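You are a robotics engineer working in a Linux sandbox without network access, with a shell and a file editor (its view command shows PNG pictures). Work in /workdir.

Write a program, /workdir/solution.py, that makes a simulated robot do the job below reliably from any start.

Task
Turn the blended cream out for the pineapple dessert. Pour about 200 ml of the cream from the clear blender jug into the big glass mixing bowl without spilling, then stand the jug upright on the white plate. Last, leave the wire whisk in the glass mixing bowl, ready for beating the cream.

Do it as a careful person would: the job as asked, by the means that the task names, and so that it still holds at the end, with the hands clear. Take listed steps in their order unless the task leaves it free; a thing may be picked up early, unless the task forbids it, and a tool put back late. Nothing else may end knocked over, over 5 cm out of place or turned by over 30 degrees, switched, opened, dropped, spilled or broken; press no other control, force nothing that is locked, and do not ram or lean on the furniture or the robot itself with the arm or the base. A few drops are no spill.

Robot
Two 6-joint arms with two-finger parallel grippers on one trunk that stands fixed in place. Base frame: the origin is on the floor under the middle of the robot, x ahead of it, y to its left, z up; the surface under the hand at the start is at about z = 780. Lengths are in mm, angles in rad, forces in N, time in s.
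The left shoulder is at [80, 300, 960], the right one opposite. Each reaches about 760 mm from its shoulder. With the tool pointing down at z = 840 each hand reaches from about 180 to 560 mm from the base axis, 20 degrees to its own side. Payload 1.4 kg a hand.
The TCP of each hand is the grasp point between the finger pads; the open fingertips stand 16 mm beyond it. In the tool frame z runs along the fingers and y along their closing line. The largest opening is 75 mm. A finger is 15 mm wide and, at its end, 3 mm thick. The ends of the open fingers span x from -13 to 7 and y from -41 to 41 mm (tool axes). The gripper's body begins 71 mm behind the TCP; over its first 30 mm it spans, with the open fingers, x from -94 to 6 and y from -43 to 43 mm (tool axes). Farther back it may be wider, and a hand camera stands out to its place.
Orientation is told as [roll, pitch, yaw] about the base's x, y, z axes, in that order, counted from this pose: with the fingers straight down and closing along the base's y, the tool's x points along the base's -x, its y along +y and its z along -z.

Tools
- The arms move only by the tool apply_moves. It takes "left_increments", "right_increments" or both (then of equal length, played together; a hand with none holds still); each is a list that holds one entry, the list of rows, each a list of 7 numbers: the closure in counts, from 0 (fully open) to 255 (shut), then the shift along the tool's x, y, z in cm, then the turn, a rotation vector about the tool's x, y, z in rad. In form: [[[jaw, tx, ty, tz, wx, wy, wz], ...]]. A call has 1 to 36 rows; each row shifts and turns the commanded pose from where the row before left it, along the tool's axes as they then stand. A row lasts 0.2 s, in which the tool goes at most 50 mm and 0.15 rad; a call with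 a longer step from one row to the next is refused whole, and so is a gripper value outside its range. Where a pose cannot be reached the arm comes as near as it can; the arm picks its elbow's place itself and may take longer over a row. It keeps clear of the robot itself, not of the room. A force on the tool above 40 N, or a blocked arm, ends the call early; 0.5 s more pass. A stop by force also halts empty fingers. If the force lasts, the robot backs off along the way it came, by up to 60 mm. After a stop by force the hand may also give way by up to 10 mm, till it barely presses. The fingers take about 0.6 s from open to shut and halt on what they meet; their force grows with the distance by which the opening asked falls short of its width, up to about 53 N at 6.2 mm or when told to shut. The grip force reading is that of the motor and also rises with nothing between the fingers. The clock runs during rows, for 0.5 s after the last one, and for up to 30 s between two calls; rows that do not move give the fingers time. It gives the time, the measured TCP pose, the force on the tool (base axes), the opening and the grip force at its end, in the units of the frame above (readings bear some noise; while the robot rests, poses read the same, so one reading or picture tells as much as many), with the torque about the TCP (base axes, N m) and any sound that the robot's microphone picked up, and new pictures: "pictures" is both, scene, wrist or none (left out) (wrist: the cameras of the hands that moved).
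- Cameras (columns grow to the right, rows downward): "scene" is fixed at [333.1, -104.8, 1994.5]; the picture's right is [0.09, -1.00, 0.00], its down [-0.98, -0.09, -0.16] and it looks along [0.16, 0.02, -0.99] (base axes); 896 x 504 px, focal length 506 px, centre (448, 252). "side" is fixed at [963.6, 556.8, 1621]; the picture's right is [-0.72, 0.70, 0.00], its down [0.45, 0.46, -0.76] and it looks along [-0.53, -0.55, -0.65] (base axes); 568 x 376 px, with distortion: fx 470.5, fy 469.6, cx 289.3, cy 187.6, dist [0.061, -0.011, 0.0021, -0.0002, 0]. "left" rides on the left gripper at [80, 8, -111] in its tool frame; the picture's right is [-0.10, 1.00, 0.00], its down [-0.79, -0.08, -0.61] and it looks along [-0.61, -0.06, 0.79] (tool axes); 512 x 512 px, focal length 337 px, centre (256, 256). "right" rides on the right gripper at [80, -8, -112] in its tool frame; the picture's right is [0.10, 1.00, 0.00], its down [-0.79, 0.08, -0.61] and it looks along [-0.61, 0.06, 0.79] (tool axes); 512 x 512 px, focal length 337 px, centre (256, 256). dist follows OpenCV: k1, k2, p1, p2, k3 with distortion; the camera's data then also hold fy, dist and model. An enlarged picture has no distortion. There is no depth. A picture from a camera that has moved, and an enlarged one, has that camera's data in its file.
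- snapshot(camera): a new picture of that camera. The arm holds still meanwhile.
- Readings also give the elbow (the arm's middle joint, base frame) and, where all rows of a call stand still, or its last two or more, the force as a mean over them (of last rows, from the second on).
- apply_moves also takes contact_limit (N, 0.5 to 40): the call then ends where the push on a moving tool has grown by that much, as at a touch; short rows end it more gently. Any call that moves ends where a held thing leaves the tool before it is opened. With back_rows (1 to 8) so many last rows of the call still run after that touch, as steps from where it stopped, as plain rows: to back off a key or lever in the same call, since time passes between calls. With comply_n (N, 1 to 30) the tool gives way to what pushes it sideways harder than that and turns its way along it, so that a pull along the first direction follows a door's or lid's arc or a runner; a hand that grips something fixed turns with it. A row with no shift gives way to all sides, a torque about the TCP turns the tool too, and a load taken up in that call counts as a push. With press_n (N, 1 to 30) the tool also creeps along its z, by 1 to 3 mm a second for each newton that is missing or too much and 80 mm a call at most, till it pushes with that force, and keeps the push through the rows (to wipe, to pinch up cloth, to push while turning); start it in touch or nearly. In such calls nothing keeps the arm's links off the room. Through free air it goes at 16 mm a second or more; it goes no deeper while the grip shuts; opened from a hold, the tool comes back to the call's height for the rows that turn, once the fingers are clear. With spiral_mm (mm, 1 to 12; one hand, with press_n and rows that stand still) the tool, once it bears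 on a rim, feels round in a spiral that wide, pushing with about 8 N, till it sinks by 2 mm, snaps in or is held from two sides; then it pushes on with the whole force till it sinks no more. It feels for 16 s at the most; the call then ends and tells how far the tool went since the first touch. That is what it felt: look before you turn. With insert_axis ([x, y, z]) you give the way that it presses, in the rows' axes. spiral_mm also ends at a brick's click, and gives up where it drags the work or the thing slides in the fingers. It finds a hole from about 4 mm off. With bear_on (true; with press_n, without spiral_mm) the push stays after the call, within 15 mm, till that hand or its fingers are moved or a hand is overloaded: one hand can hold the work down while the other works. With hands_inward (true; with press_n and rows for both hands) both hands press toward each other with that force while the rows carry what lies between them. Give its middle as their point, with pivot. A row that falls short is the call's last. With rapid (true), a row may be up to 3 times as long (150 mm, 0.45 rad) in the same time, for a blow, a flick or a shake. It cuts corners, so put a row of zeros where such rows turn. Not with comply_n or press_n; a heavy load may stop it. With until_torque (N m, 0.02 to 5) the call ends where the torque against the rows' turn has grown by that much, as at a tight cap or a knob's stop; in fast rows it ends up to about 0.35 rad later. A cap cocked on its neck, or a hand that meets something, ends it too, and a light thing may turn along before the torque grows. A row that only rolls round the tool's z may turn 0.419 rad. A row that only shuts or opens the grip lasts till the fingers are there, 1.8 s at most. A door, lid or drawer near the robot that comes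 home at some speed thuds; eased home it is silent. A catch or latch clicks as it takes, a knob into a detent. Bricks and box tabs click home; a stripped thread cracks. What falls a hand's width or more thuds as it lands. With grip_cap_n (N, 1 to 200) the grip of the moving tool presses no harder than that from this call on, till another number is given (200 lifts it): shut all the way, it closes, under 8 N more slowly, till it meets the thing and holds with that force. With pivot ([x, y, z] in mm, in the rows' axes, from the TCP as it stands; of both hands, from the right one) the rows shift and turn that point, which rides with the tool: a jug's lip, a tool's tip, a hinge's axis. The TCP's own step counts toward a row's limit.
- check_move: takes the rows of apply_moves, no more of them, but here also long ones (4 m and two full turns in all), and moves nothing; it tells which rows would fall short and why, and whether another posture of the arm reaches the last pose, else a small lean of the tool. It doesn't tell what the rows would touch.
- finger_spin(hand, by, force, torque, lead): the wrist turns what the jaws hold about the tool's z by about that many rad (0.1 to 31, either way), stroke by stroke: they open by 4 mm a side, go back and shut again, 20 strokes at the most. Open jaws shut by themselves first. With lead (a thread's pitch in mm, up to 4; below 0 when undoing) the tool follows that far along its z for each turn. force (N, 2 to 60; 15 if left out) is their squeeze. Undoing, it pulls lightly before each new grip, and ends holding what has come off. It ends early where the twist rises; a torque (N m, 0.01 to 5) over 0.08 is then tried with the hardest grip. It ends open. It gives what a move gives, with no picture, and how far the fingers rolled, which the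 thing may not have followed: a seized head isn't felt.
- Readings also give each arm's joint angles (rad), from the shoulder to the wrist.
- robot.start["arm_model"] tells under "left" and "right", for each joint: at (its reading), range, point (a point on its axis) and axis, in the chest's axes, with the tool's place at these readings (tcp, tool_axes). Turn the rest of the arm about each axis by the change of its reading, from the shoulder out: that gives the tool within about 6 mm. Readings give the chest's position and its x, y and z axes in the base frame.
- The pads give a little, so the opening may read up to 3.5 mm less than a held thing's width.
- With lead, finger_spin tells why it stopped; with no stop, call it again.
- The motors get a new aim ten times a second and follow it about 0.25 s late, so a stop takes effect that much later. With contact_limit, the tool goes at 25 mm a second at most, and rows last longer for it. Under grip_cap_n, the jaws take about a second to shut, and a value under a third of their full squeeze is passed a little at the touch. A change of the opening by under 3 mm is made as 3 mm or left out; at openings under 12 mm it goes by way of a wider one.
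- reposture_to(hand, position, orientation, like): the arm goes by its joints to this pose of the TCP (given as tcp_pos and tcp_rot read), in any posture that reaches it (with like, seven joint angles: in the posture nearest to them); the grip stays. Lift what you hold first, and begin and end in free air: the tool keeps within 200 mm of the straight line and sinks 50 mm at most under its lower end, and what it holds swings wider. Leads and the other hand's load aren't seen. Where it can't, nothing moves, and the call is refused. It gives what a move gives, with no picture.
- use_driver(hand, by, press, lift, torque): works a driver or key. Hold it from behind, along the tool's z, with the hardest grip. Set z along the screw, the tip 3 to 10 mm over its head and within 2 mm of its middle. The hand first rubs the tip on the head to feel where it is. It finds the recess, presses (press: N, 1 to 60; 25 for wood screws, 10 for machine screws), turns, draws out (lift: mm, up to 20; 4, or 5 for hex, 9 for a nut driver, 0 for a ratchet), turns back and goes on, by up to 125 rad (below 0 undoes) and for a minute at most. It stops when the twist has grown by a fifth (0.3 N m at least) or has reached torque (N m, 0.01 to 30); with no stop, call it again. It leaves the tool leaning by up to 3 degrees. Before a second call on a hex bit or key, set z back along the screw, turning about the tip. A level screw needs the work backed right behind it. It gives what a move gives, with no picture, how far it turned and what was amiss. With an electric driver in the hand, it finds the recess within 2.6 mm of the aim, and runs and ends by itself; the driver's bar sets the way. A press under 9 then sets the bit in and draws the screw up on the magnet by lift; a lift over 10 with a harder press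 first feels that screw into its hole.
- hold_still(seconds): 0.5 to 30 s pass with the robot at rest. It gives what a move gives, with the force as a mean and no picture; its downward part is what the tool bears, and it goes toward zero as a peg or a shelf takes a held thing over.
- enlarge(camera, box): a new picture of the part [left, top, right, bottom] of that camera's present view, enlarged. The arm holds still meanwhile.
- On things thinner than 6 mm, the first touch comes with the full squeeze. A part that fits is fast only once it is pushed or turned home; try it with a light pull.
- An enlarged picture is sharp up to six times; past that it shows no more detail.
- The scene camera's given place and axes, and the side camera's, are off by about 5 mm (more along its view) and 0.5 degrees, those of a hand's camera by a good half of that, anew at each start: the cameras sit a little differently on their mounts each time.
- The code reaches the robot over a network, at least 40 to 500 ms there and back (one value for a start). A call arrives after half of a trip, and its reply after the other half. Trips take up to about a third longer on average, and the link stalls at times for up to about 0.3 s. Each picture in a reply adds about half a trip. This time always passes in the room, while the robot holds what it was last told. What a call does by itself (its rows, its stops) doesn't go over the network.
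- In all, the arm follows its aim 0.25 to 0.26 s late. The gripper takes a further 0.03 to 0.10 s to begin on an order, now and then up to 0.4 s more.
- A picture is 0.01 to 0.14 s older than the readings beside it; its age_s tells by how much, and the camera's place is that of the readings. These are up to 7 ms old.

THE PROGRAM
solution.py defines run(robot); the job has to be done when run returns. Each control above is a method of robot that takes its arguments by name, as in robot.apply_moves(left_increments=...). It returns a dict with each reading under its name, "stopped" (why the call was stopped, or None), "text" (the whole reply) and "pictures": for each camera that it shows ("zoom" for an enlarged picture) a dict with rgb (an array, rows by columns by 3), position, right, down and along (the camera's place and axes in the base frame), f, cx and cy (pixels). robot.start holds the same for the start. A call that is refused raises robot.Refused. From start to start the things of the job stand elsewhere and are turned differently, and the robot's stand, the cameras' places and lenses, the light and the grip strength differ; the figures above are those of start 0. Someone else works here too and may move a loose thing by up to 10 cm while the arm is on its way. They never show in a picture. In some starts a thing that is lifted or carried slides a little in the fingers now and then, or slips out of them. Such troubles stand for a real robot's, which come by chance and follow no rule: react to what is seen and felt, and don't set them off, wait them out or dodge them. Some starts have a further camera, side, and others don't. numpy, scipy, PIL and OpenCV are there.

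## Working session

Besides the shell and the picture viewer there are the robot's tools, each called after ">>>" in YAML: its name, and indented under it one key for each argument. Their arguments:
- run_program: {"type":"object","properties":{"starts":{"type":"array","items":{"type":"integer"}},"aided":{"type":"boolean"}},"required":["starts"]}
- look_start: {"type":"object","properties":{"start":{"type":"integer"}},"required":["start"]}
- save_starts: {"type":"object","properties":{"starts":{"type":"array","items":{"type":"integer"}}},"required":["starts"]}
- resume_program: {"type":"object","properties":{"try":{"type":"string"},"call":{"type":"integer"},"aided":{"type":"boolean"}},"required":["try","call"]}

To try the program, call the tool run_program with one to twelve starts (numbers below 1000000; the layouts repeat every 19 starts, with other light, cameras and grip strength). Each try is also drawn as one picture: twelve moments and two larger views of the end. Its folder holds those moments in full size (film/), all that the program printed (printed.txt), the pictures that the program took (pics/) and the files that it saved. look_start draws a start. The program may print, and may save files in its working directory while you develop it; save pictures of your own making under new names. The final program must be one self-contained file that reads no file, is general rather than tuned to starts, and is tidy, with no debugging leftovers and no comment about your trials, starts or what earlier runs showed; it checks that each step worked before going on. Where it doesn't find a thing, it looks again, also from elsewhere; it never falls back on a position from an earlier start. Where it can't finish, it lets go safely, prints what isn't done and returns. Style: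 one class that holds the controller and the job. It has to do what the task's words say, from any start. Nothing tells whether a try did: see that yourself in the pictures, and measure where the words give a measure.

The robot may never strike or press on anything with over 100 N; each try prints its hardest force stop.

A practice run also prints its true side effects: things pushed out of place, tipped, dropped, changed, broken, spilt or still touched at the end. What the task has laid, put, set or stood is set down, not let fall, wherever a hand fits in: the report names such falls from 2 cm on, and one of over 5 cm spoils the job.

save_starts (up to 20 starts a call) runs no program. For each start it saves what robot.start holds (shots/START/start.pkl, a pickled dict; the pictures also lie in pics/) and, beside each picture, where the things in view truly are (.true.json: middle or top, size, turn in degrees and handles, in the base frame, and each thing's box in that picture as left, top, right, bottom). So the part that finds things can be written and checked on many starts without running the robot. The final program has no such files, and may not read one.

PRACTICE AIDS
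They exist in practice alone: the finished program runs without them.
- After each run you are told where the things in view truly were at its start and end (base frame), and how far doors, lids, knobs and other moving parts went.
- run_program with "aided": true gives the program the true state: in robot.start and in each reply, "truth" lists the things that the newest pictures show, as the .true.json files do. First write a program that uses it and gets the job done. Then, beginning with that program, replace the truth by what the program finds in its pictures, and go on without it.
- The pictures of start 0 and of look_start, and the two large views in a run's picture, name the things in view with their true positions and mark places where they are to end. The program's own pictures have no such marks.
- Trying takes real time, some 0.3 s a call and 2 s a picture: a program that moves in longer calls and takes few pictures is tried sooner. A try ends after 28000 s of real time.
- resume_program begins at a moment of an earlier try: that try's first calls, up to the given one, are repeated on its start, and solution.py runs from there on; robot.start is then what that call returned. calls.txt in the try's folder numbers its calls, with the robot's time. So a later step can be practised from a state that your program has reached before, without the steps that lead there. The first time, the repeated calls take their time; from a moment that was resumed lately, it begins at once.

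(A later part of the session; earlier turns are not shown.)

```bash
cd /workdir/dev; cat job.py
```

```text
class CreamJob:
    def __init__(self, robot):
        self.robot = robot
        self.reading = robot.start
        self.cameras = robot.start["pictures"]
        self.shifts = {key: np.zeros(3) for key in product(THINGS, self.cameras)}  # make the fixed cameras agree
        self.rng = np.random.default_rng(0)
        self.arms = {}
        for name, side in SIDES.items():
            arm = SimpleNamespace(name=name, side=side, jaw=OPEN, load=0.0, centre=np.zeros(3),
                                  dazzled=self.cameras[name]["rgb"].mean() > 195)  # its camera is overexposed
            arm.command = self.pose(arm)
            self.arms[name] = arm
            self.resync(arm)
        self.seen = {}  # origin and axes of each thing, as the fixed cameras have them
        self.hold = None  # how the jug sits in a hand
        self.scores = {}  # how well each thing matched when it was last found
        self.tried = []  # grips that have been tried on the whisk
        self.volume = 270.0  # cream in the jug
        self.fill = None  # cream that was in it at first
        self.keep = None  # cream that is to stay in it
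        self.tilt = None  # how far the jug is to be tipped for the next portion
        self.slack = 0.0  # by how much the safety margins of the plans are cut
        self.back = 700.0  # beyond this x the table is taken to be crowded

    # ------------------------------------------------------------ moving an arm

    def pose(self, arm):
        turned = Rotation.from_euler("xyz", self.reading[arm.name + "_tcp_rot"]).as_matrix()
        return np.array(self.reading[arm.name + "_tcp_pos"]), turned @ POINTING_DOWN

    def joints(self, arm):
        return inverse(arm.side, *self.pose(arm))[0]

    def gap(self, arm):
        return self.reading[arm.name + "_finger_gap"]

    def resync(self, arm, beyond=0.0):
        """Work out from where the arm stands, with its load, what it is commanded to, if it is so far off that."""
        if np.linalg.norm(self.pose(arm)[0] - arm.command[0]) >= beyond:
            arm.aim, arm.trim = self.joints(arm), np.zeros(6)
            arm.command = forward(arm.side, counter_sag(arm.side, arm.aim, arm.load, arm.centre))[:2]

    def play(self, arm, path, load=None, jaw=None):
        """Run through joint angles, one row each, bearing the given weights. False if stopped."""
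        arm.jaw = arm.jaw if jaw is None else jaw
        path = np.array(path)
        load = np.broadcast_to(arm.load if load is None else load, len(path))
        commands = np.clip(counter_sag(arm.side, path, load, arm.centre) + arm.trim, LOWER + 0.015, UPPER - 0.015)
        targets, turns = forward(arm.side, commands)[:2]
        sags = np.linalg.norm(targets - forward(arm.side, path)[0], axis=1)
        p, R = arm.command
        steps = []
        for target, axes, sag, weight in zip(targets, turns, sags, load):
            swing = turn_vector(R.T @ axes)
            n = int(max(np.linalg.norm(target - p) / 48, np.linalg.norm(swing) / 0.145)) + 1
            shift = (target - p) / n
            for _ in range(n):
                row = [arm.jaw, *(R.T @ shift / 10).tolist(), *(swing / n).tolist()]
                p, R = p + shift, R @ turn(swing / n)
                steps.append((row, (p, R), sag, weight))
        arm.aim = path[-1]
        while steps:
            n = len(steps)
            if n > 36:
                n = min(range(36, 3, -1), key=lambda k: max(steps[k - 1][2], MAX_SAG - 15))
            rows = [[step[0] for step in steps[:n]]]
            self.reading = self.robot.apply_moves(**{arm.name + "_increments": rows}, pictures="none")
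            short = re.search(r"out of reach\D*(\d+)", self.reading["text"])
            if short:
                n = min(max(int(short[1]), 1), n)  # a row that falls short ends its call; the rest is sent anew
            arm.command, arm.load, steps = steps[n - 1][1], steps[n - 1][3], steps[n:]
            if self.reading["stopped"] or np.linalg.norm(self.pose(arm)[0] - arm.command[0]) > 2 * MAX_SAG:
                self.resync(arm)
                return False
        return True

    def straight(self, arm, p, R=None, step=20.0, jaw=None):
        p0, R0 = forward(arm.side, arm.aim)[:2]
        swing = turn_vector(R0.T @ (R0 if R is None else R))
        t = ease(int(1.5 * max(np.linalg.norm(p - p0) / step, np.linalg.norm(swing) / 0.1)) + 2)[:, None]
        return self.play(arm, inverse(arm.side, p0 + (p - p0) * t, R0 @ turn(swing * t))[0], jaw=jaw)

    def set_jaw(self, arm, jaw):
        return self.play(arm, [arm.aim] * 8, jaw=jaw)

    def trim(self, arm):
        """Make up for the part of the way that the joints' friction has held back."""
        arm.trim = np.clip(arm.trim + 0.7 * (arm.aim - self.joints(arm)), -0.05, 0.05)

    def posts(self, *but):
        """The crowded back of the table and the things of the job, as upright cylinders (x, y, radius, top)."""
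        rows = [(self.back + 1e4, 0, 1e4, TABLE + 95), (self.back + 65 + 1e4, 0, 1e4, TABLE + 155)]
        shapes = {"bowl": [(0, BOWL_RADIUS, BOWL_HEIGHT)], "plate": [(0, 100, 20)],
                  "jug": [(4, 80, 221), (-105, 18, 212)],
                  "whisk": [(x, r + 4, WHISK_HEIGHT + r - WHISK_SLOPE * x) for x, _, _, r in WHISK_BALLS]}
        for name, (origin, R) in self.seen.items():
            if name not in but:
                rows += [(*(origin + x * R[:, 0])[:2], r, TABLE + top) for x, r, top in shapes[name]]
        return np.array(rows, float)

    def travel(self, arm, goal, jaw=None, carried=np.zeros((0, 4))):
        """Swing to the joint angles goal, over the top of whatever is in the way."""
        def raised(q):
            return np.r_[q[0], RAISED[1:4], q[4:]]

        def drawn_in(q):
            return np.r_[q[0], RAISED[1:]]

        start, posts, ways = arm.aim, self.posts(), []
        for stops in ([], [raised((start + goal) / 2)], map(raised, (start, goal)), map(drawn_in, (start, goal))):
            corners = [start, *stops, goal]
            path = np.vstack([glide(a, b, int(np.abs(b - a).max() / 0.08) + 2) for a, b in zip(corners, corners[1:])])
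            room = clearance(arm.side, path, posts, carried)
            ways.append((min(room.min() - min(room[0], room[-1], 55) + 5, 0), path))
        arm.trim = np.zeros(6)
        if not self.play(arm, max(ways, key=lambda way: way[0])[1], jaw=jaw):
            raise RuntimeError(f"the {arm.name} arm was stopped on its way")

    def park(self, arm):
        self.travel(arm, PARKED, AJAR)
        self.resync(arm, 12)

    # ------------------------------------------------------------ looking

    def picture(self, camera, name, origin, R, size=None):
        """A new picture with its line maps for a thing in about this pose; with a size, enlarged to that much."""
        near = origin + R @ THINGS[name].middle
        if size is None:
            picture = self.robot.snapshot(camera=camera)["pictures"][camera]
        else:
            whole = (self.robot.snapshot(camera=camera)["pictures"] if camera in SIDES else self.cameras)[camera]
            u, v, scale = project(whole, near)
            rows, columns = whole["rgb"].shape[:2]
            half = min(size * scale, rows / 2 - 1)
            u, v = np.clip(u, half, columns - half), np.clip(v, half, rows - half)
            box = [int(edge) for edge in (u - half, v - half, u + half, v + half)]
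            picture = self.robot.enlarge(camera=camera, box=box)["pictures"]["zoom"]
        picture = {**picture, "camera": camera, "position": picture["position"] + self.shifts[name, camera],
                   "maps": line_maps(picture, near, THINGS[name].outline)}
        if name == "plate":  # from above, the jug's rim looks much like it
            pose = (self.hold.origin, self.hold.R) if self.hold and self.hold.nominal.thing == "jug" else None
            blank(picture, place(circle(72, 212), *(pose or self.seen["jug"])), 20)
        return picture

    def views(self, name, origins, axes, **joints):
        """The share of a thing that each fixed camera sees past the arms, as they stand or with the joints given."""
        outline, views = THINGS[name].outline, {}
        points, weights = place(outline, origins, axes), np.abs(outline[:, 9])
        for camera in sorted(self.cameras.keys() - SIDES):
            left, right = (in_sight(self.cameras[camera], points, *arm_balls(arm.side, joints.get(arm.name, arm.aim)))
                           for arm in self.arms.values())
            views[camera] = (left & right) @ weights / weights.sum()
        return views

    def fixed_cameras(self, name, origin, R):
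        """The fixed cameras, best first: a steep view tells a thing's place, a shallow one the held jug's tilt."""
        views = self.views(name, origin, R)
        favour = -0.4 if self.hold and name == "jug" else 0.4
        return sorted(views, key=lambda camera: favour * self.cameras[camera]["along"][2] - views[camera])

    def look(self, name, origin, R, spread, camera=None, tries=6000, share=1.0, enlarge=True):
        """Fit a thing that is about in this pose, with at least a share of it in view. None if it isn't there."""
        thing = THINGS[name]
        for camera in [camera] if camera else self.fixed_cameras(name, origin, R):
            picture = self.picture(camera, name, origin, R, thing.size if enlarge else None)
            found = fit(picture, thing.outline, origin, R, spread, self.rng, tries)
            if found.score > thing.sure * share:
                return found
        return None

    def glimpse(self, name, origin, R, arm, share=1.0):
        """Fit a thing in the picture of a hand's camera, which may point some degrees off its reading."""
        thing = THINGS[name]
        picture = self.picture(arm.name, name, origin, R)
        rough = fit(picture, thing.outline, origin, R, [20, 20, 15, 0.06, 0.06, 0.09], self.rng, 100000, 14,
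                    picture["position"])
        found = fit(picture, thing.outline, rough.origin, rough.R, [5, 5, 5, 0.03, 0.03, 0.06], self.rng)
        return found if found.score > thing.sure * share else None

    @staticmethod
    def resting(name, origin, yaw):
        if name == "whisk":
            return np.r_[origin[:2], TABLE + WHISK_HEIGHT], heading(yaw, WHISK_SLOPE)
        return np.r_[origin[:2], TABLE], heading(yaw)

    def overlook(self, arm, spot):
        """Aim a hand's camera at a spot on the table, from high up."""
        out = spot[:2] - [60, 300 * arm.side]
        pitch = np.pi / 2 + np.arctan2(390, np.linalg.norm(out) - 110) + 0.27
        bend = min(pitch - 1.1, 1.45)
        self.travel(arm, np.array([np.arctan2(out[1], out[0]), pitch - 1.45 - bend, 1.45, bend, 0, 0]), OPEN)

    def look_again(self, name, rough, share=1.0):
        """Make sure of a rough find in an enlarged picture of a fixed camera."""
        thing = THINGS[name]
        spread = [30, 30, thing.rise, 0.008, 0.008, min(thing.spin, 0.15)]
        return self.look(name, *self.resting(name, rough.origin, yaw_of(rough.R)), spread, tries=12000, share=share)

    def scan(self, name, camera, centre, half_x, half_y):
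        """The best match of a thing, turned any way, on a part of the table."""
        thing = THINGS[name]
        centre, R = self.resting(name, centre, 0.0)
        picture = self.picture(camera, name, centre, R, None if camera in SIDES else half_y + thing.size - 80)
        doubt = [10, 0.05, 0.05] if camera in SIDES else [5, 0.008, 0.008]
        return fit(picture, thing.outline, centre, R, [half_x, half_y, *doubt, thing.spin], self.rng, 60000, 8)

    def search(self, name):
        """Hunt for a thing all over its part of the table, with one camera after another."""
        thing = THINGS[name]
        x, y, half_x, half_y = thing.region
        near, far = ("left", "right") if y > 100 else ("right", "left")
        views = [("scene", 0), (near, 0)] if name in ("jug", "plate") else [(near, 0), ("scene", 0)]
        for camera, aside in views + [("side", 0), (near, 130), (near, -130), (far, 0)]:
            arm = self.arms.get(camera)
            if camera not in self.cameras or arm and arm.jaw == SHUT:
                continue
            if arm:
                self.overlook(arm, np.array([x - 20, y + aside]))
            rough = self.scan(name, camera, np.array([x, y]), half_x, half_y)
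            if arm:
                self.park(arm)
            plain = rough.score > 1.4 * thing.sure
            found = self.look_again(name, rough, 0.7 if plain else 1.0) if rough.score > 0.8 * thing.sure else None
            if found:
                return found
            if plain and arm and name == "whisk":
                return rough  # the fixed cameras may not have it in view
        return None

    def note(self, name, found):
        self.seen[name], self.scores[name] = self.resting(name, found.origin, yaw_of(found.R)), found.score

    def find(self, name):
        """Look for a thing where it last stood, else near there, else anywhere. A hand at work may half hide it."""
        thing, finds = THINGS[name], []

        def matches_like_before(share):
            return best_of(finds) and best_of(finds).score > share * self.scores[name]

        if name in self.seen:
            share = 0.55 if self.hold else np.clip(0.7 * self.scores[name] / thing.sure, 0.55, 1)
            finds.append(self.look(name, *self.seen[name], [12, 12, thing.rise, 0.008, 0.008, 0.05], share=share))
            if not matches_like_before(0.8):
                camera = self.fixed_cameras(name, *self.seen[name])[0]
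                finds.append(self.look_again(name, self.scan(name, camera, self.seen[name][0], 120, 120)))
        if not matches_like_before(0.3 if self.hold else 0.55):
            finds.append(self.search(name))
        if not any(finds):
            raise RuntimeError(f"the {name} is nowhere to be seen")
        return best_of(finds)

    def locate(self, name):
        found = self.find(name)
        self.note(name, found)
        return found

    def confirm(self, name):
        """Make sure that a thing still stands where the present move expects it."""
        found = self.find(name)
        if np.linalg.norm((found.origin - self.seen[name][0])[:2]) > (12 if name == "plate" else 25):
            self.note(name, found)
            raise RuntimeError(f"the {name} has been moved")

    def view_jug(self):
        """Fits of the standing jug by every camera; together they settle where its handle points."""
        outline, jugs = THINGS["jug"].outline, [self.locate("jug")]
        jugs += [self.look("jug", *self.seen["jug"], [6, 6, 6, 0.008, 0.008, 0.05], camera, share=0.6)
                 for camera in self.cameras if camera not in (*SIDES, jugs[0].picture["camera"])]
        for arm in self.arms.values():
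            self.overlook(arm, self.seen["jug"][0])
            rough = self.glimpse("jug", *self.seen["jug"], arm, 0.6)
            if rough:
                jugs.append(self.look("jug", rough.origin, rough.R, [4, 4, 4, 0.02, 0.02, 0.02], arm.name, share=0.6))
< truncated lines 277-726 >
...   if not goal:
                raise self.no_plan("there is no place to pass the jug on")
            self.set_down(goal.pose)
        raise RuntimeError("the jug could not be taken by its handle")

    # ------------------------------------------------------------ pouring

    def tip(self, yaw, tilt, step):
        """Tilt the jug about its lip over the bowl, by about a step a row."""
        hold = self.hold
        goal = self.over_bowl(hold.pose[3] + wrap(yaw - hold.pose[3]), tilt)
        shift = np.linalg.norm(lip_of(goal) - lip_of(hold.pose))
        n = int(1.5 * max(abs(tilt - hold.pose[4]) / step, shift / 8)) + 3
        load = self.weight()
        self.volume = min(self.volume, volume_kept(tilt))
        self.move_jug(glide(hold.pose, goal, n), np.linspace(load, self.weight(), n))

    def watch_lip(self, yaw, tie):
        """The jug as it is seen over the bowl, and how far its lip is from where it belongs."""
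        found = self.see_held(tie)
        if not found:
            self.tip(yaw, REST_TILT, 0.05)
            raise RuntimeError("the jug does not show over the bowl")
        return found, np.linalg.norm(found.origin + found.R @ LIP - lip_of(self.over_bowl(yaw, tilt_of(found.R))))

    def pour_to(self, yaw, tilt):
        """Tip the jug by small steps up to a tilt and let the cream run. Returns the tilt that was reached."""
        hold = self.hold
        resting = hold.pose
        onset = min(tilt_to_keep(self.volume), tilt) - 0.05
        for k in range(4):
            self.tip(yaw, onset - 0.02, 0.035)
            self.watch_lip(yaw, True)
            self.tip(yaw, onset, 0.02)
            found, astray = self.watch_lip(yaw, False)
            if astray < 14:
                break
        try:
            self.confirm("bowl")
        except RuntimeError:
            self.move_jug(glide(hold.pose, resting, 12))
            raise
        for _ in range(15):
            missing = tilt - tilt_of(found.R)
            if missing < 0.004 or astray > 35:
                break
            self.tip(yaw, hold.pose[4] + np.clip(0.6 * missing, 0.006, 0.04), 0.008)
            found, astray = self.watch_lip(yaw, False)
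        if astray < 35:
            self.reading = self.robot.hold_still(seconds=7)
        return tilt_of(found.R)

    def gauge(self, yaw, reached):
        """Tip the jug back and measure what is left; where the cream is out of sight, go by the tilt reached."""
        self.tip(yaw, REST_TILT, 0.05)
        self.reading = self.robot.hold_still(seconds=4)
        volume, plainness = self.measure_cream([self.watch_lip(yaw, True)[0]])
        return volume if plainness > 0.24 else volume_kept(reached)

    def pour_cream(self):
        """Pour in portions, each a little short of what is still wanted, and measure after each."""
        if self.keep is None:
            self.fill = self.volume = self.measure_standing()
            self.keep = max(self.volume - PORTION, 20)
            self.tilt = tilt_to_keep(self.keep) - 0.02
        goal = self.fetch_jug(self.pouring_goal)
        self.carry(goal)
        yaw = goal[3]
        self.watch_lip(yaw, True)
        for _ in range(5):
            self.confirm("bowl")
            reached = self.pour_to(yaw, self.tilt)
            self.volume = self.gauge(yaw, reached)
            if self.volume < self.keep + 8:
                return
            self.tilt = reached + min(tilt_to_keep(self.keep) - tilt_to_keep(self.volume), 0.05)
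        raise RuntimeError("too little cream has come out")

    # ------------------------------------------------------------ the jug on the plate

    def on_plate(self):
        jug, plate = self.locate("jug"), self.locate("plate")
        return np.linalg.norm((jug.origin - plate.origin)[:2]) < 30

    def place_jug(self):
        if self.hold:
            self.locate("plate")
        if self.hold or not self.on_plate():
            self.set_down(self.fetch_jug(self.plate_goal), "plate")
            if not self.on_plate():
                raise RuntimeError("the jug does not stand in the middle of the plate")

    # ------------------------------------------------------------ the whisk

    def bowl_goal(self, arm, grip):
        """Pose of the whisk with its wires on the bowl's floor and its handle on the rim that suits this grip best."""
        yaws, rolls = (a.ravel() for a in np.meshgrid(np.radians(np.arange(-180, 180, 10.0)), np.arange(-0.9, 1, 0.15)))
        axes = heading(yaws, 0.47) @ turn(np.multiply.outer(rolls, [1.0, 0, 0]))
        origins = self.seen["bowl"][0] + INSET * heading(yaws)[..., 0] + 42 * UP - axes @ WIRES
        around = self.posts("whisk", "bowl")
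        rim = np.c_[self.seen["bowl"][0][:2] + circle(112, 0, 36)[1:, :2], np.tile([9, TABLE + BOWL_HEIGHT], (36, 1))]
        merit = np.minimum(self.approach_ease(arm, grip, origins, axes, around),
                           self.approach_ease(arm, grip, origins + 60 * UP, axes, around))
        origins, axes, merit = (a[merit > 0] for a in (origins, axes, merit))
        merit *= self.approach_ease(arm, grip, origins, axes, rim).clip(max=0.4)
        merit /= 1 + np.abs((axes @ grip.axes)[:, 2, 1])
        return (origins[merit.argmax()], axes[merit.argmax()]) if (merit > 0).any() else None

    def table_goal(self, arm, grip):
        """A free place on the table where this grip can leave the whisk for one that reaches the bowl."""
        x, y, yaws = (a.ravel() for a in np.meshgrid(np.arange(430, 600, 30.0), np.arange(-100, 110, 30.0),
                                                     np.radians(np.arange(-180, 180, 15.0))))
        origins, axes = np.c_[x, y, TABLE + WHISK_HEIGHT + 0 * x], heading(yaws, WHISK_SLOPE)
        balls = place(WHISK_BALLS, origins, axes)
        room = np.maximum(*gaps(balls, WHISK_BALLS[:, 3], self.posts("whisk"))).min((-1, -2))
        merit = np.min([(room - 15) / 25, (balls[..., 0].min(-1) - 400) / 25,
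                        self.approach_ease(arm, grip, origins, axes)], 0)
        origins, axes, merit = (a[merit > 0] for a in (origins, axes, merit))
        handy = [self.approach_ease(*taker, origins, axes) for taker in product(self.arms.values(), WHISK_GRIPS[:24])
                 if self.bowl_goal(*taker)]
        merit = np.minimum(merit, np.max([0 * merit, *handy], 0))
        return (origins[merit.argmax()], axes[merit.argmax()]) if (merit > 0).any() else None

    def plan_whisk(self):
        """Arm, grip and the function that gives its goal: the bowl if it can be reached."""
        options = [(min(self.approach_ease(arm, grip, *self.seen["whisk"]), 0.7) * grip.liking
                    * 0.7 ** sum(grip is used for used in self.tried), arm, grip)
                   for arm in self.arms.values() for grip in WHISK_GRIPS]
        options.sort(key=lambda option: -option[0])
        for goal_for in (self.bowl_goal, self.table_goal):
            for merit, arm, grip in options:
                if merit > 0 and goal_for(arm, grip):
                    return arm, grip, goal_for
        raise self.no_plan("no hand can get at the whisk")

    def aloft(self, p, R):
        """TCP and tool axes over these, rolled about the held whisk if need be, that take it well over the bowl."""
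        rises, rolls = (a.ravel() for a in np.meshgrid(np.arange(40, 190, 10), np.linspace(-0.6, 0.6, 13)))
        places, axes = p + np.outer(rises, UP), R @ turn(np.outer(rolls, self.hold.nominal.axes[0]))
        strain = (0.08 - inverse(self.hold.arm.side, places, axes)[1]).clip(0)
        best = np.argmax(rises - 40 * np.abs(rolls) - 3000 * strain)
        return places[best], axes[best]

    def carry_whisk(self, origin, R):
        """Bring the held whisk to hover over this pose."""
        arm, grip = self.hold.arm, self.hold.nominal
        arm.trim = np.zeros(6)
        p, axes = self.pose(arm)
        if self.hold.standing:
            self.hold.standing = False
            p = p - 35 * axes[:, 2]
            self.straight(arm, p + 40 * UP, step=12)
        if self.gap(arm) > 12:
            self.straight(arm, *self.aloft(p, axes))
            self.travel(arm, inverse(arm.side, *self.aloft(*self.tool_at(grip, origin, R)))[0],
                        carried=np.c_[(WHISK_BALLS[:, :3] - grip.point) @ grip.axes, WHISK_BALLS[:, 3]])
        if self.gap(arm) <= 12:
            self.let_go(arm, grip)
            raise RuntimeError("the whisk has slipped out of the fingers")

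    def whisk_swing(self):
        """By what angle the held whisk has swung between the fingers."""
        grip = self.hold.nominal
        p, hand = self.pose(self.hold.arm)
        R = hand @ grip.axes.T
        if self.look("whisk", p - R @ grip.point, R, [10, 10, 10, 0.07, 0.07, 0.07], tries=12000, share=1.2):
            return 0.0
        found = self.see_swung()
        if not found or found.score < 1.2 * THINGS["whisk"].sure:
            return 0.0
        ray, along = found.origin - found.picture["position"], found.R[:, 0]
        if abs(ray @ along) > 0.93 * np.linalg.norm(ray):
            return 0.0  # seen end on, its outline matches any tangle of lines
        return np.arctan2(np.cross(R[:, 0], along) @ hand[:, 1], R[:, 0] @ along)

    def lay_whisk(self, origin, R):
        """Lower the hovering whisk into this pose and let go. If it has swung down, it is tipped back on its wires."""
        arm, swing = self.hold.arm, self.whisk_swing()
        aim, axes = self.tool_at(self.hold.nominal, origin, R)
        stops = [(aim + 55 * UP, axes, 12)]
        if abs(swing) > 0.3:
            wires = origin + R @ WIRES
            arc = wires + turn(np.outer([1, 0.75, 0.5, 0.25], swing * axes[:, 1])) @ (aim - wires)
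            stops = [self.aloft(*self.pose(arm)), self.aloft(arc[0], axes), *((p, axes, 8) for p in arc)]
        if not all(self.straight(arm, *stop) for stop in stops):
            raise RuntimeError("the arm with the whisk was stopped")
        self.trim(arm)
        for depth in (8, 20, 32):
            self.straight(arm, aim - depth * UP, step=5)
            if self.pose(arm)[0][2] > aim[2] - depth + 11:
                break
        self.let_go(arm, self.hold.nominal)

    def take_whisk(self):
        self.locate("whisk")
        arm, grip, goal_for = self.plan_whisk()
        self.tried.append(grip)
        if not self.reach_for(arm, grip):
            raise RuntimeError("the whisk has been moved")
        self.set_jaw(arm, SHUT)
        if not 14 < self.gap(arm) < 24:
            self.let_go(arm, grip)
            raise RuntimeError("the fingers have missed the whisk's handle")
        self.hold = SimpleNamespace(arm=arm, nominal=grip, goal_for=goal_for, standing=True, loose=False,
                                    home=self.seen.pop("whisk"))

    def in_bowl(self):
        """Whether the whisk shows with its wires in the bowl, lying any way round."""
        middle, R = self.locate("bowl").origin + 84 * UP, heading(0.0, 0.47)

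        def shows(spread, camera=None):
            found = self.look("whisk", middle, R, spread, camera, 60000, 1.55)
            return bool(found) and np.linalg.norm((found.origin + found.R @ WIRES - middle)[:2]) < 75

        if shows([50, 50, 5, 0.06, 0.06, np.pi]):
            return True
        arm = self.arms["left" if middle[1] > 0 else "right"]
        self.overlook(arm, middle)
        inside = shows([70, 70, 15, 0.08, 0.08, np.pi], arm.name)
        self.park(arm)
        return inside

    def place_whisk(self):
        if not self.hold and "whisk" not in self.seen and self.in_bowl():
            return
        for _ in range(2):
            self.locate("bowl")
            if not self.hold:
                self.take_whisk()
            goal_for = self.hold.goal_for
            goal = goal_for(self.hold.arm, self.hold.nominal)
            if not goal:
                raise self.no_plan("the whisk cannot be brought to the bowl")
            self.carry_whisk(*goal)
            self.confirm("bowl")
            self.lay_whisk(*goal)
            if goal_for == self.bowl_goal:
                break
        if not self.in_bowl():
            raise RuntimeError("the whisk does not lie in the bowl")

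    # ------------------------------------------------------------ the job

    def align(self, name):
        """Find a thing and shift the fixed cameras so that they agree on where it is."""
        self.shifts.update({(name, camera): self.shifts["jug", camera].copy() for camera in self.cameras})
        self.locate(name)
        origin, R = self.seen[name]
        for camera in self.fixed_cameras(name, origin, R):
            found = self.look(name, origin, R, [14, 14, 12, 0.008, 0.008, 0.03], camera, 20000)
            if found:
                self.shifts[name, camera] += origin - found.origin

    def survey(self):
        """Take the hands out of the view and find the things of the job."""
        for arm in self.arms.values():
            if arm.jaw == OPEN:
                self.straight(arm, arm.command[0] + [-40, 0, 70], step=45, jaw=AJAR)
            self.play(arm, glide(arm.aim, PARKED, 12))
        self.align("jug")
        self.back = max(self.back, self.seen["jug"][0][0] + 50)
        for name in ("bowl", "plate"):
            self.align(name)
        with suppress(RuntimeError):
            self.align("whisk")

    def put_back(self):
        """Return what is in a hand to where it was taken from."""
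        hold = self.hold
        if hold and hold.loose:
            self.right_jug()
        elif hold and hold.standing:
            self.let_go(hold.arm, hold.nominal)
        elif hold and hold.nominal.thing == "jug":
            self.set_down(hold.home + [0, 0, HOVER, 0, 0])
        elif hold:
            self.carry_whisk(*hold.home)
            self.lay_whisk(*hold.home)

    def achieve(self, step):
        """Try a step until it has worked. Returns what went wrong last if it never does."""
        self.slack = 0.0
        for _ in range(9):
            try:
                return step()
            except (RuntimeError, self.robot.Refused) as error:
                trouble = str(error)
        return trouble

    def run(self):
        steps = [(self.survey, "finding the things"), (self.pour_cream, "pouring the cream"),
                 (self.place_jug, "standing the jug on the plate"), (self.place_whisk, "leaving the whisk in the bowl"),
                 (self.place_jug, "checking that the jug still stands on the plate")]
        for k, (step, _) in enumerate(steps):
            trouble = self.achieve(step)
            if trouble:
                self.achieve(self.put_back)
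                print(f"Stopped because {trouble}. Not done: {', '.join(title for _, title in steps[k:])}.")
                return
        print(f"The cream is poured (about {self.fill - self.volume:.0f} ml), the jug stands on the plate "
              "and the whisk lies in the bowl.")
```

```bash
cd /workdir/dev; sed -n 275,520p job.py
```

```text
            if rough:
                jugs.append(self.look("jug", rough.origin, rough.R, [4, 4, 4, 0.02, 0.02, 0.02], arm.name, share=0.6))
            self.park(arm)
        jugs = list(filter(None, jugs))
        turns = heading(np.radians(np.arange(360.0)))
        total = sum(maximum_filter1d(match(jug.picture, jug.picture["maps"][1], outline, jug.origin, jug.R @ turns),
                                     11, mode="wrap") for jug in jugs)
        best = turns[uniform_filter1d(total, 7, mode="wrap").argmax()]
        jugs = [fit(jug.picture, outline, jug.origin, jug.R @ best, [4, 4, 4, 0.008, 0.008, 0.08], self.rng)
                for jug in jugs]
        self.note("jug", jugs[0])
        return jugs

    @staticmethod
    def measure_cream(jugs, up=None):
        """Volume of the cream at rest, from its shore line in fitted pictures of the jug, and how well that shows."""
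        grid, total = np.arange(15.0, 450.0), 0.0
        for jug in jugs:
            vertical = jug.R[2] if up is None else up
            levels = np.arange(-20.0, 90.0, 0.2)
            volumes = np.array([cream_volume(vertical, level) for level in levels])
            levels, volumes = levels[volumes > 10], volumes[volumes > 10]
            signs = [match(jug.picture, jug.picture["maps"][2], cream_outline(vertical, level),
                           jug.origin[None], jug.R[None])[0] for level in levels]
            total = total + np.interp(grid, volumes, np.convolve(signs, np.hanning(7) / 3, "same"))
        return float(grid[total.argmax()]), total.max()

    def measure_standing(self):
        volume, plainness = self.measure_cream(self.view_jug(), UP)
        if plainness < 0.25 or volume < 0.8 * PORTION:
            raise RuntimeError("no portion of cream shows in the jug")
        return volume

    # ------------------------------------------------------------ planning for the jug

    def no_plan(self, reason):
        """The error for a plan that can't be made. The next one gets slimmer margins, or else starts empty-handed."""
        if self.slack < MAX_SLACK:
            self.slack += MAX_SLACK / 2
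        else:
            self.put_back()
        return RuntimeError(reason)

    def weight(self):
        return JUG_WEIGHT + 0.0098 * self.volume

    @staticmethod
    def tool_at(grip, origins, axes, stop=None):
        """TCP and tool axes for a grip on a thing in these poses, or for a stop (before, above) on the way there."""
        R, p = axes @ grip.axes, origins + axes @ grip.point
        if stop is None:
            return p, R
        entering = heading(-grip.twist) @ R
        return p - DEPTH * R[..., 2] + (DEPTH - stop[0]) * entering[..., 2] + stop[1] * UP, entering

    def hand_at(self, arm, grip, origins, axes, stop=None):
        """Joint angles for that, and their margin."""
        return inverse(arm.side, *self.tool_at(grip, origins, axes, stop))

    def approach_ease(self, arm, grip, origins, axes, posts=None):
        """Positive where a hand can come down and take a thing in these poses; the more the better."""
        posts, worst = self.posts(grip.thing) if posts is None else posts, 1.0
        for stop in (*grip.approach, None):
            q, margin = self.hand_at(arm, grip, origins, axes, stop)
            room = clearance(arm.side, q, posts) - 6 + 130 * self.slack
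            worst = np.minimum(worst, np.minimum((margin - 0.12 + self.slack) / 0.2, room / 25))
        return worst

    def bearing(self, arm, grip, origins, axes, load):
        """Joint angles, margin and command for an arm that bears the jug in these poses.

        Where the wrist would run into its stop, hand and jug dip about the lip; the dip is the last result."""
        lips, centre, dip = origins + axes @ LIP, grip.axes.T @ (JUG_CENTRE - grip.point), 0.0
        for _ in range(8):
            q, margin = self.hand_at(arm, grip, lips - axes @ LIP, axes)
            command = counter_sag(arm.side, q, load, centre)
            step = 0.2 * (LOWER[3] + 0.03 - command[..., 3]).clip(0)
            axes, dip = turn(step[..., None] * forward(arm.side, q)[3][..., 3, :]) @ axes, dip + step
        return q, margin, command, dip

    def bearing_ease(self, arm, grip, origins, axes):
        """Positive where an arm can hold the jug still in the air; the more the better."""
        q, margin, command, dip = self.bearing(arm, grip, origins, axes, self.weight())
        sag = np.linalg.norm(forward(arm.side, command)[0] - forward(arm.side, q)[0], axis=-1)
        return np.min([(margin - 0.14 + self.slack) / 0.2, (MAX_SAG + 40 * self.slack - sag) / 20,
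                       (0.1 + self.slack / 2 - dip) / 0.1], 0)

    @staticmethod
    def headroom(arm, grip, origins, axes, posts, aside, above):
        """By how much the jug and the hand on it would have to rise to pass over everything."""
        balls = hand_balls(arm.side)
        balls = np.vstack([JUG_BALLS, np.c_[place(balls, grip.point, grip.axes), balls[:, 3]]])
        beside, over = gaps(place(balls, origins, axes), balls[:, 3], posts)
        beside[..., :2] += aside
        return np.where(beside < aside, above - over, 0).max((-1, -2)).clip(0)

    def route(self, arm, grip, start, goal, spare=0.0):
        """Poses (x, y, z, yaw, tilt) that take the jug from start to goal clear of everything, with height to spare."""
        goal = np.r_[goal[:3], start[3] + wrap(goal[3] - start[3]), goal[4]]
        change = np.abs(goal - start)
        n = int(np.clip(max(np.linalg.norm(change[:3]) / 14, np.hypot(*change[3:]) / 0.06), 5, 21))
        way = np.vstack([start, glide(start, goal, n)])
        axes = heading(way[:, 3], way[:, 4])
        balls, posts = place(JUG_BALLS, way[:, :3], axes), self.posts("jug")
        posts[:2, 0] = np.maximum(posts[:2, 0], posts[:2, 2] + balls[0, :, 0].max() + 12)  # as far as it reaches now
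        droop = DROOP if self.hold and self.hold.loose else 0.0
        cruise = CRUISE + max(droop, spare) - 120 * self.slack
        rise = np.maximum(self.headroom(arm, grip, way[:, :3], axes, posts, 22 + droop / 2, cruise),
                          TABLE + cruise - (balls[..., 2] - JUG_BALLS[:, 3]).min(-1))
        way[:, 2] += uniform_filter1d(maximum_filter1d(rise, 5), 5)

        def shift(a, b):
            return glide(a, b, int(min(np.ceil(abs(b[2] - a[2]) / 8 - 0.2), 7)) or 1)

        return np.vstack([shift(start, way[0]), way[1:], shift(way[-1], goal)])

    def passable(self, arm, grip, way):
        q, margin = self.bearing(arm, grip, way[:, :3], heading(way[:, 3], way[:, 4]), self.weight())[:2]
        return margin.min() > 0.03 - 0.8 * self.slack and np.abs(np.diff(q, axis=0)).max() < 0.45

    def best_goal(self, arm, grip, start, goals, merit):
        """Of these poses of the jug, the one of most merit to which the arm can carry it from start, if any."""
        for k in np.argsort(-merit)[:min(25, np.sum(merit > 0))]:
            if start is None or self.passable(arm, grip, self.route(arm, grip, start, goals[k])):
                return SimpleNamespace(pose=goals[k], merit=merit[k])
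        return None

    def over_bowl(self, yaw, tilt):
        """Pose of the jug with its lip a little short of the bowl's middle, as low as the rim allows."""
        yaw, tilt = np.broadcast_arrays(yaw, tilt)
        height = BOWL_HEIGHT + 20 + 95 / np.tan(np.minimum(tilt, 1.35) + 0.11)
        lip = self.seen["bowl"][0] - 25 * heading(yaw)[..., 0] + height[..., None] * UP
        return np.concatenate([lip - heading(yaw, tilt) @ LIP, yaw[..., None], tilt[..., None]], -1)

    def pouring_goal(self, arm, grip, start=None):
        yaws, merit = np.radians(np.arange(-180, 180, 5.0)), 1.0
        for tilt in (1.45, 1.25, REST_TILT):
            goals = self.over_bowl(yaws, tilt)
            origins, axes = goals[:, :3], heading(yaws, goals[:, 4])
            blocked = self.headroom(arm, grip, origins, axes, self.posts("jug"), 5.0, 8.0) > 0
            views = self.views("jug", origins, axes, **{arm.name: self.hand_at(arm, grip, origins, axes)[0]})
            shown = (2 * np.max(list(views.values()), 0) - 0.3).clip(0.02)
            merit = np.minimum(merit, np.minimum(self.bearing_ease(arm, grip, origins, axes) - 9 * blocked, shown))
        return self.best_goal(arm, grip, start, goals, merit)

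    def plate_goal(self, arm, grip, start=None):
        yaws = np.radians(np.arange(-180, 180, 5.0))
        origins, axes = self.seen["plate"][0] + PLATE_FLOOR * UP + 0 * yaws[:, None], heading(yaws)
        merit = np.minimum(self.approach_ease(arm, grip, origins, axes),
                           self.bearing_ease(arm, grip, origins + HOVER * UP, axes))
        return self.best_goal(arm, grip, start, np.c_[origins + HOVER * UP, yaws, 0 * yaws], merit)

    def swapping_goal(self, arm, grip, start, takers):
        """A free place on the table where this hand can leave the jug to one of the takers."""
        x, y, yaws = (a.ravel() for a in np.meshgrid(np.arange(500, 700, 25.0), np.arange(-125, 230, 25.0),
                                                     np.radians(np.arange(-180, 180, 10.0))))
        origins, axes = np.c_[x, y, TABLE + 0 * x], heading(yaws)
        merit = self.approach_ease(arm, grip, origins, axes)
        origins, axes, yaws, merit = (a[merit > 0] for a in (origins, axes, yaws, merit))
        room = np.maximum(*gaps(place(JUG_BALLS, origins, axes), JUG_BALLS[:, 3], self.posts("jug"))).min((-1, -2))
        merit = np.min([merit, (room - 22) / 25,
                        np.max([self.approach_ease(*taker, origins, axes) for taker in takers], 0)], 0)
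        merit *= np.where(self.bearing_ease(arm, grip, origins + HOVER * UP, axes) > 0, 1.0, 0.5)
        merit /= 1 + np.linalg.norm(origins[:, :2] - start[:2], axis=1) / 1000
        return self.best_goal(arm, grip, start, np.c_[origins + HOVER * UP, yaws, 0 * yaws], merit)

    # ------------------------------------------------------------ handling the jug

    def sight(self, arm, grip, origin, R, first):
        """The pose of a thing as the camera of the approaching hand has it. None if it isn't there."""
        if grip.thing == "jug":
            share = 0.2 if arm.dazzled else 1.0
            if first:
                found = self.glimpse("near jug", origin, R, arm, share)
            else:
                spread = [6, 6, 6, 0.02, 0.02, 0.02]
                found = self.look("near jug", origin, R, spread, arm.name, 12000, 0.75 * share, enlarge=False)
            return found and (found.origin, found.R)
        if arm.dazzled:
            return origin, R  # steel does not show to it; wide open fingers make up for that
        spread = [28, 28, 2, 0.015, 0.015, 0.08] if first else [4, 4, 2, 0.015, 0.015, 0.02]
        found = self.look("near whisk", origin, R, spread, arm.name, 30000, enlarge=False)
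        if not found or np.linalg.norm(found.origin - origin) > 50:
            return None
        return np.r_[found.origin[:2], origin[2]], heading(yaw_of(found.R), WHISK_SLOPE)

    def reach_for(self, arm, grip):
        """Bring the open fingers to a grip on a thing, guided by the hand's camera. False if it has moved."""
        origin, R = self.seen[grip.thing]
        self.travel(arm, self.hand_at(arm, grip, origin, R, grip.approach[0])[0],
                    OPEN if arm.dazzled and grip.thing == "whisk" else AJAR)
        if grip.thing == "jug":
            if not self.look("jug", origin, R, [4, 4, 4, 0.008, 0.008, 0.02], share=0.6):
                self.park(arm)
                return False
        for k, (stop, step) in enumerate(zip(grip.approach[1:], (35, 18, 12, 10, 10))):
            went = self.straight(arm, *self.tool_at(grip, origin, R, stop), step)
            pose = went and (self.sight(arm, grip, origin, R, k == 0) if k < 2 else (origin, R))
            if not pose:
                self.withdraw(arm, np.array(grip.approach[k::-1]) - stop)
                return False
            origin, R = pose
            if k and stop[0]:
                self.trim(arm)
        return True

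    def withdraw(self, arm, stops):
        """Draw the fingers back along their length and up, by these amounts in turn, and park the arm."""
        p, R = forward(arm.side, arm.aim)[:2]
        arm.trim = np.zeros(6)
        for k, (back, up) in enumerate(stops):
            self.straight(arm, p - back * R[:, 2] + up * UP, step=12 + 8 * k)
        self.park(arm)

    def twist(self, arm, angle, jaw):
        """Turn the hand about the handle that is loose between its fingers, and set the jaw."""
        p, R = forward(arm.side, arm.aim)[:2]
        self.straight(arm, p + DEPTH * (heading(angle) @ R - R)[:, 2], heading(angle) @ R)
        self.set_jaw(arm, jaw)

    def let_go(self, arm, grip):
        self.hold = None
        self.play(arm, [self.joints(arm)] * 2, load=0.0)
        self.set_jaw(arm, NARROW)
        self.resync(arm, 20)
        self.twist(arm, -grip.twist, AJAR)
        self.withdraw(arm, grip.approach[-2::-1])

    def seat(self, arm, grip, tries):
        """Go in farther while the jug is held by the very tips of the fingers."""
        for _ in range(tries):
            if grip.snug < self.gap(arm) < grip.width + 4.5:
                p, R = forward(arm.side, arm.aim)[:2]
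                self.set_jaw(arm, NARROW)
                self.straight(arm, p + DEPTH * R[:, 2] - 2 * UP, step=4)
                self.set_jaw(arm, SHUT)

    def take_jug(self, arm, grip):
        if not self.reach_for(arm, grip):
            self.view_jug()
            raise RuntimeError("the jug was not where the hand went for it")
        self.set_jaw(arm, SHUT)
        self.seat(arm, grip, 3)
        if grip.twist:
            self.set_jaw(arm, NARROW)
            self.twist(arm, grip.twist, SHUT)
```

```bash
cd /workdir/dev; sed -n 520,730p job.py
```

```text
            self.twist(arm, grip.twist, SHUT)
            self.seat(arm, grip, 1)
        if abs(self.gap(arm) - grip.width) > 4.5 or self.gap(arm) > grip.snug + 0.8:
            self.let_go(arm, grip)
            self.view_jug()
            raise RuntimeError("the fingers have no good hold on the jug")
        arm.aim, arm.trim = self.joints(arm), np.zeros(6)
        self.hold = SimpleNamespace(arm=arm, nominal=grip, standing=True, loose=False, stops=0,
                                    score=self.scores["jug"])
        found = self.look("jug", *self.seen["jug"], [10, 10, 6, 0.01, 0.01, 0.06], share=0.7)
        self.tie(*(self.resting("jug", found.origin, yaw_of(found.R)) if found else self.seen["jug"]))
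        self.hold.home = self.hold.pose

    def tie(self, origin, R):
        """Note where the held jug is while the arm aims as it does now."""
        hold = self.hold
        p, axes = forward(hold.arm.side, hold.arm.aim)[:2]
        hold.grip = SimpleNamespace(**{**vars(hold.nominal), "axes": R.T @ axes})
        hold.offset = p - origin - R @ hold.grip.point
        hold.origin, hold.R = origin, R
        hold.pose = np.r_[origin, yaw_of(R), tilt_of(R)]
        hold.arm.centre = hold.nominal.axes.T @ (JUG_CENTRE - hold.nominal.point)

    def move_jug(self, way, load=None):
        """Take the held jug through the poses of way."""
        hold, arm = self.hold, self.hold.arm
        load = np.r_[arm.load, np.broadcast_to(self.weight() if load is None else load, len(way))]
        way = np.vstack([hold.pose, way])
        path = self.bearing(arm, hold.grip, way[:, :3] + hold.offset, heading(way[:, 3], way[:, 4]), load)[0]
        path += (arm.aim - path[0]) * (1 - np.arange(len(path)) / min(len(path) - 1, 4)).clip(0)[:, None]
        went = self.play(arm, path[1:], load[1:])
        p, R = forward(arm.side, arm.aim)[:2]
        hold.R = R @ hold.grip.axes.T
        hold.origin = p - hold.offset - hold.R @ hold.grip.point
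        hold.pose = way[-1] if went else np.r_[hold.origin, yaw_of(hold.R), tilt_of(hold.R)]
        if self.gap(arm) < hold.nominal.width / 2:
            self.let_go(arm, hold.nominal)
            raise RuntimeError("the jug has slipped out of the fingers")
        if not went:
            hold.stops += 1
            raise RuntimeError("the arm with the jug was stopped")

    def can_hover(self, pose):
        hold = self.hold
        return self.bearing_ease(hold.arm, hold.grip, pose[:3], heading(*pose[3:])) > 0.3 * hold.stops - 0.2

    def carry(self, goal, land=False):
        """Take the held jug to goal; with land, stand it there in one go, without a halt in the air."""
        hold = self.hold
        lifted, above = (np.r_[hold.pose[:2], hold.pose[2] + rise, hold.pose[3], 0] for rise in (40, 68))
        if hold.pose[2] < TABLE + 25 and not hold.loose and self.can_hover(lifted):
            # On the way down the joints' friction helps to bear the jug, so the arm can halt for a look.
            self.follow(np.vstack([glide(hold.pose, above, 9), glide(above, lifted, 4)]))
            self.see_held()
        for spare in hold.nominal.slide * np.linspace(1, 0, 4):
            way = self.route(hold.arm, hold.grip, hold.pose, goal, spare)
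            if self.passable(hold.arm, hold.grip, way):
                break
        self.follow(hasten(way, 27) if land else way, land)

    def follow(self, way, land=False):
        """Move the jug along a way. A standing jug's weight is taken up first; with land, it is given up last."""
        shares = np.ones(len(way))
        if self.hold.standing:
            way, shares = np.vstack([[self.hold.pose] * 3, way]), np.r_[0.3, 0.6, 0.85, shares]
        if land:
            way, shares = np.vstack([way, [way[-1]] * 6]), np.r_[shares, 1 - ease(5), 0]
        self.hold.standing = False
        self.move_jug(way, shares * self.weight())
        self.hold.standing = land

    def see_swung(self):
        """Look for what is held in all the ways in which its handle can swivel, swing and slide between the fingers."""
        arm, grip, finds = self.hold.arm, self.hold.nominal, []
        name, outline = grip.thing, THINGS[grip.thing].outline
        p, hand = forward(arm.side, arm.aim)[:2]
        middle = p + hand @ grip.axes.T @ (THINGS[name].middle - grip.point)
        swivel, swing, slide = self.rng.uniform([-1.9, -1.0, -20], [1.9, 1.0, 60], (120000, 3)).T
        axes = (turn(np.outer(swing, hand[:, 1]) + self.rng.normal(0, 0.06, (len(swing), 3)))
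                @ hand @ grip.axes.T @ turn(np.outer(swivel, grip.along)))
        origins = self.rng.normal(p, 12, (len(swing), 3)) - axes @ grip.point - slide[:, None] * (axes @ grip.along)
        for camera in sorted(self.cameras.keys() - SIDES):
            picture = self.picture(camera, name, (p + middle) / 2 - 30 * UP - THINGS[name].middle, np.eye(3), 270)
            promise = np.concatenate([match(picture, picture["maps"][0], outline, *poses)
                                      for poses in zip(np.split(origins, 240), np.split(axes, 240))])
            finds += [fit(picture, outline, origins[k], axes[k], [10, 10, 10, 0.1, 0.1, 0.15], self.rng, 1000, 1)
                      for k in np.argsort(-promise)[:12]]
        rough = best_of(finds)
        return self.look(name, rough.origin, rough.R, [8, 8, 8, 0.06, 0.06, 0.1], rough.picture["camera"], share=0.8)

    def see_held(self, tie=True):
        """See where the held jug has really got to, and make sure that it is still firm in the fingers."""
        hold = self.hold
        found = self.look("jug", hold.origin, hold.R, [12, 12, 14, 0.06, 0.06, 0.06], tries=8000, share=0.7)
        if not found or found.score < 0.55 * hold.score:
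            found = best_of([found, self.see_swung()])
        if found:
            hold.score = found.score
            hand = forward(hold.arm.side, hold.arm.aim)[1]
            swing = np.linalg.norm(turn_vector(found.R @ hold.nominal.axes @ hand.T))
            if swing > 0.45 or found.origin[2] < hold.origin[2] - 38:
                hold.loose = True
                raise RuntimeError("the jug has slid or swung round in the fingers")
            if tie:
                self.tie(found.origin, found.R)
        return found

    def tie_hanging(self):
        """Tie the jug as it would be if it were swung upright. Returns how that moves the lowest point of its foot."""
        found = self.see_swung()
        if not found:
            return np.zeros(3)
        p = self.pose(self.hold.arm)[0]
        sideways = np.cross(found.R[:, 2], UP)
        righting = turn(sideways / np.sinc(np.arccos(min(found.R[2, 2], 1.0)) / np.pi))
        edge = found.origin + JUG_BORE * np.cross(found.R[:, 2], sideways) / (np.linalg.norm(sideways) + 1e-6)
        self.tie(p + righting @ (found.origin - p), righting @ found.R)
        return righting @ (edge - p) - (edge - p)

    def right_jug(self):
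        """Stand a jug that hangs askew: set it on the edge of its foot, roll it upright and let go."""
        hold = self.hold
        if abs(hold.pose[4]) < 0.2:
            self.tie_hanging()
        goal = self.swapping_goal(hold.arm, hold.grip, hold.pose, list(product(self.arms.values(), HANDLE_GRIPS[:2])))
        spot = np.r_[(goal.pose if goal else hold.home)[:2], TABLE - 3, (goal.pose if goal else hold.home)[3:]]
        self.carry(spot + [0, 0, HOVER + DROOP, 0, 0])
        shift = np.r_[self.tie_hanging(), 0, 0]
        for _ in range(4):
            spot[3:] = hold.pose[3], 0
            way = np.vstack([glide(hold.pose, spot + shift, 14), glide(spot + shift, spot, 18), [spot] * 3])
            self.move_jug(way, hold.arm.load * np.r_[np.ones(14), 1 - ease(18), np.zeros(3)])
            shift = np.r_[self.tie_hanging(), 0, 0]
            if np.linalg.norm(shift) < 15 and hold.pose[2] - shift[2] < TABLE + 10:
                break
            spot[:2] = (hold.pose - shift)[:2]
        self.seen["jug"] = self.resting("jug", hold.origin, hold.pose[3])
        self.let_go(hold.arm, hold.nominal)

    def set_down(self, goal, onto=None):
        """Stand the jug under the pose goal and let go; where the arm can hover there, line it up first."""
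        hold = self.hold
        if self.can_hover(goal):
            self.carry(goal)
            for _ in range(4):
                if not self.see_held():
                    break
                astray = np.linalg.norm(hold.pose[:2] - goal[:2])
                if astray > 50 or hold.R[2, 2] < np.cos(0.25) or abs(wrap(hold.pose[3] - goal[3])) > 0.3:
                    raise RuntimeError("the jug has shifted in the fingers")
                if astray < 4 and hold.R[2, 2] > np.cos(0.03):
                    break
                goal = np.r_[goal[:3], hold.pose[3], 0]
                self.move_jug(glide(hold.pose, goal, 5))
            if onto:
                self.confirm(onto)
            rest = np.r_[goal[:2], goal[2] - HOVER - 3, hold.pose[3], 0]
            self.follow(glide(hold.pose, rest, 12), land=True)
        else:
            rest = goal - [0, 0, HOVER, 0, 0]
            self.carry(rest, land=True)
        self.see_held(False)
        self.seen["jug"] = np.r_[rest[:2], goal[2] - HOVER], heading(rest[3])
        self.let_go(hold.arm, hold.nominal)

    def choose_grip(self, goal_for, takers):
        """Arm and grip for the standing jug: one that reaches the goal, else one that can pass the jug on."""
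        origin, R = self.seen["jug"]
        start = np.r_[origin, yaw_of(R), 0]
        passing = partial(self.swapping_goal, takers=takers)
        for grips, aim in zip((HANDLE_GRIPS, HANDLE_GRIPS, PLAIN_GRIPS, RIM_GRIPS), (goal_for, *[passing] * 3)):
            options = []
            for arm, grip in product(self.arms.values(), grips):
                handy = self.approach_ease(arm, grip, origin, R)
                goal = handy > 0 and aim(arm, grip, start)
                if goal:
                    strain = max(-self.bearing_ease(arm, grip, origin, R), 0)
                    options.append((grip.liking * min(handy, goal.merit) / (1 + strain), arm, grip))
            if options:
                return max(options, key=lambda option: option[0])[1:]
        raise self.no_plan("no hand can get at the jug")

    def fetch_jug(self, goal_for):
        """Get the jug into a hand that can take it to goal_for(arm, grip, start); returns that pose."""
        if self.hold and self.hold.loose:
            self.right_jug()
        for _ in range(8):
            hold = self.hold
            if not hold:
                for name in ("jug", "bowl", "plate"):
                    self.locate(name)
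                with suppress(RuntimeError):
                    self.locate("whisk")
            elif hold.nominal.twist:
                goal = goal_for(hold.arm, hold.grip, hold.pose)
                if goal:
                    return goal.pose
                if hold.standing and self.slack < MAX_SLACK and goal_for(hold.arm, hold.nominal, hold.pose):
                    raise self.no_plan("the grip has come out a little askew")
            takers = [taker for taker in product(self.arms.values(), HANDLE_GRIPS[:2]) if goal_for(*taker)]
            if not takers:
                raise self.no_plan("no arm can bring the jug to where it is needed")
            if not hold:
                self.take_jug(*self.choose_grip(goal_for, takers))
                continue
            goal = self.swapping_goal(hold.arm, hold.grip, hold.pose, takers)
            if not goal:
                raise self.no_plan("there is no place to pass the jug on")
            self.set_down(goal.pose)
        raise RuntimeError("the jug could not be taken by its handle")
```

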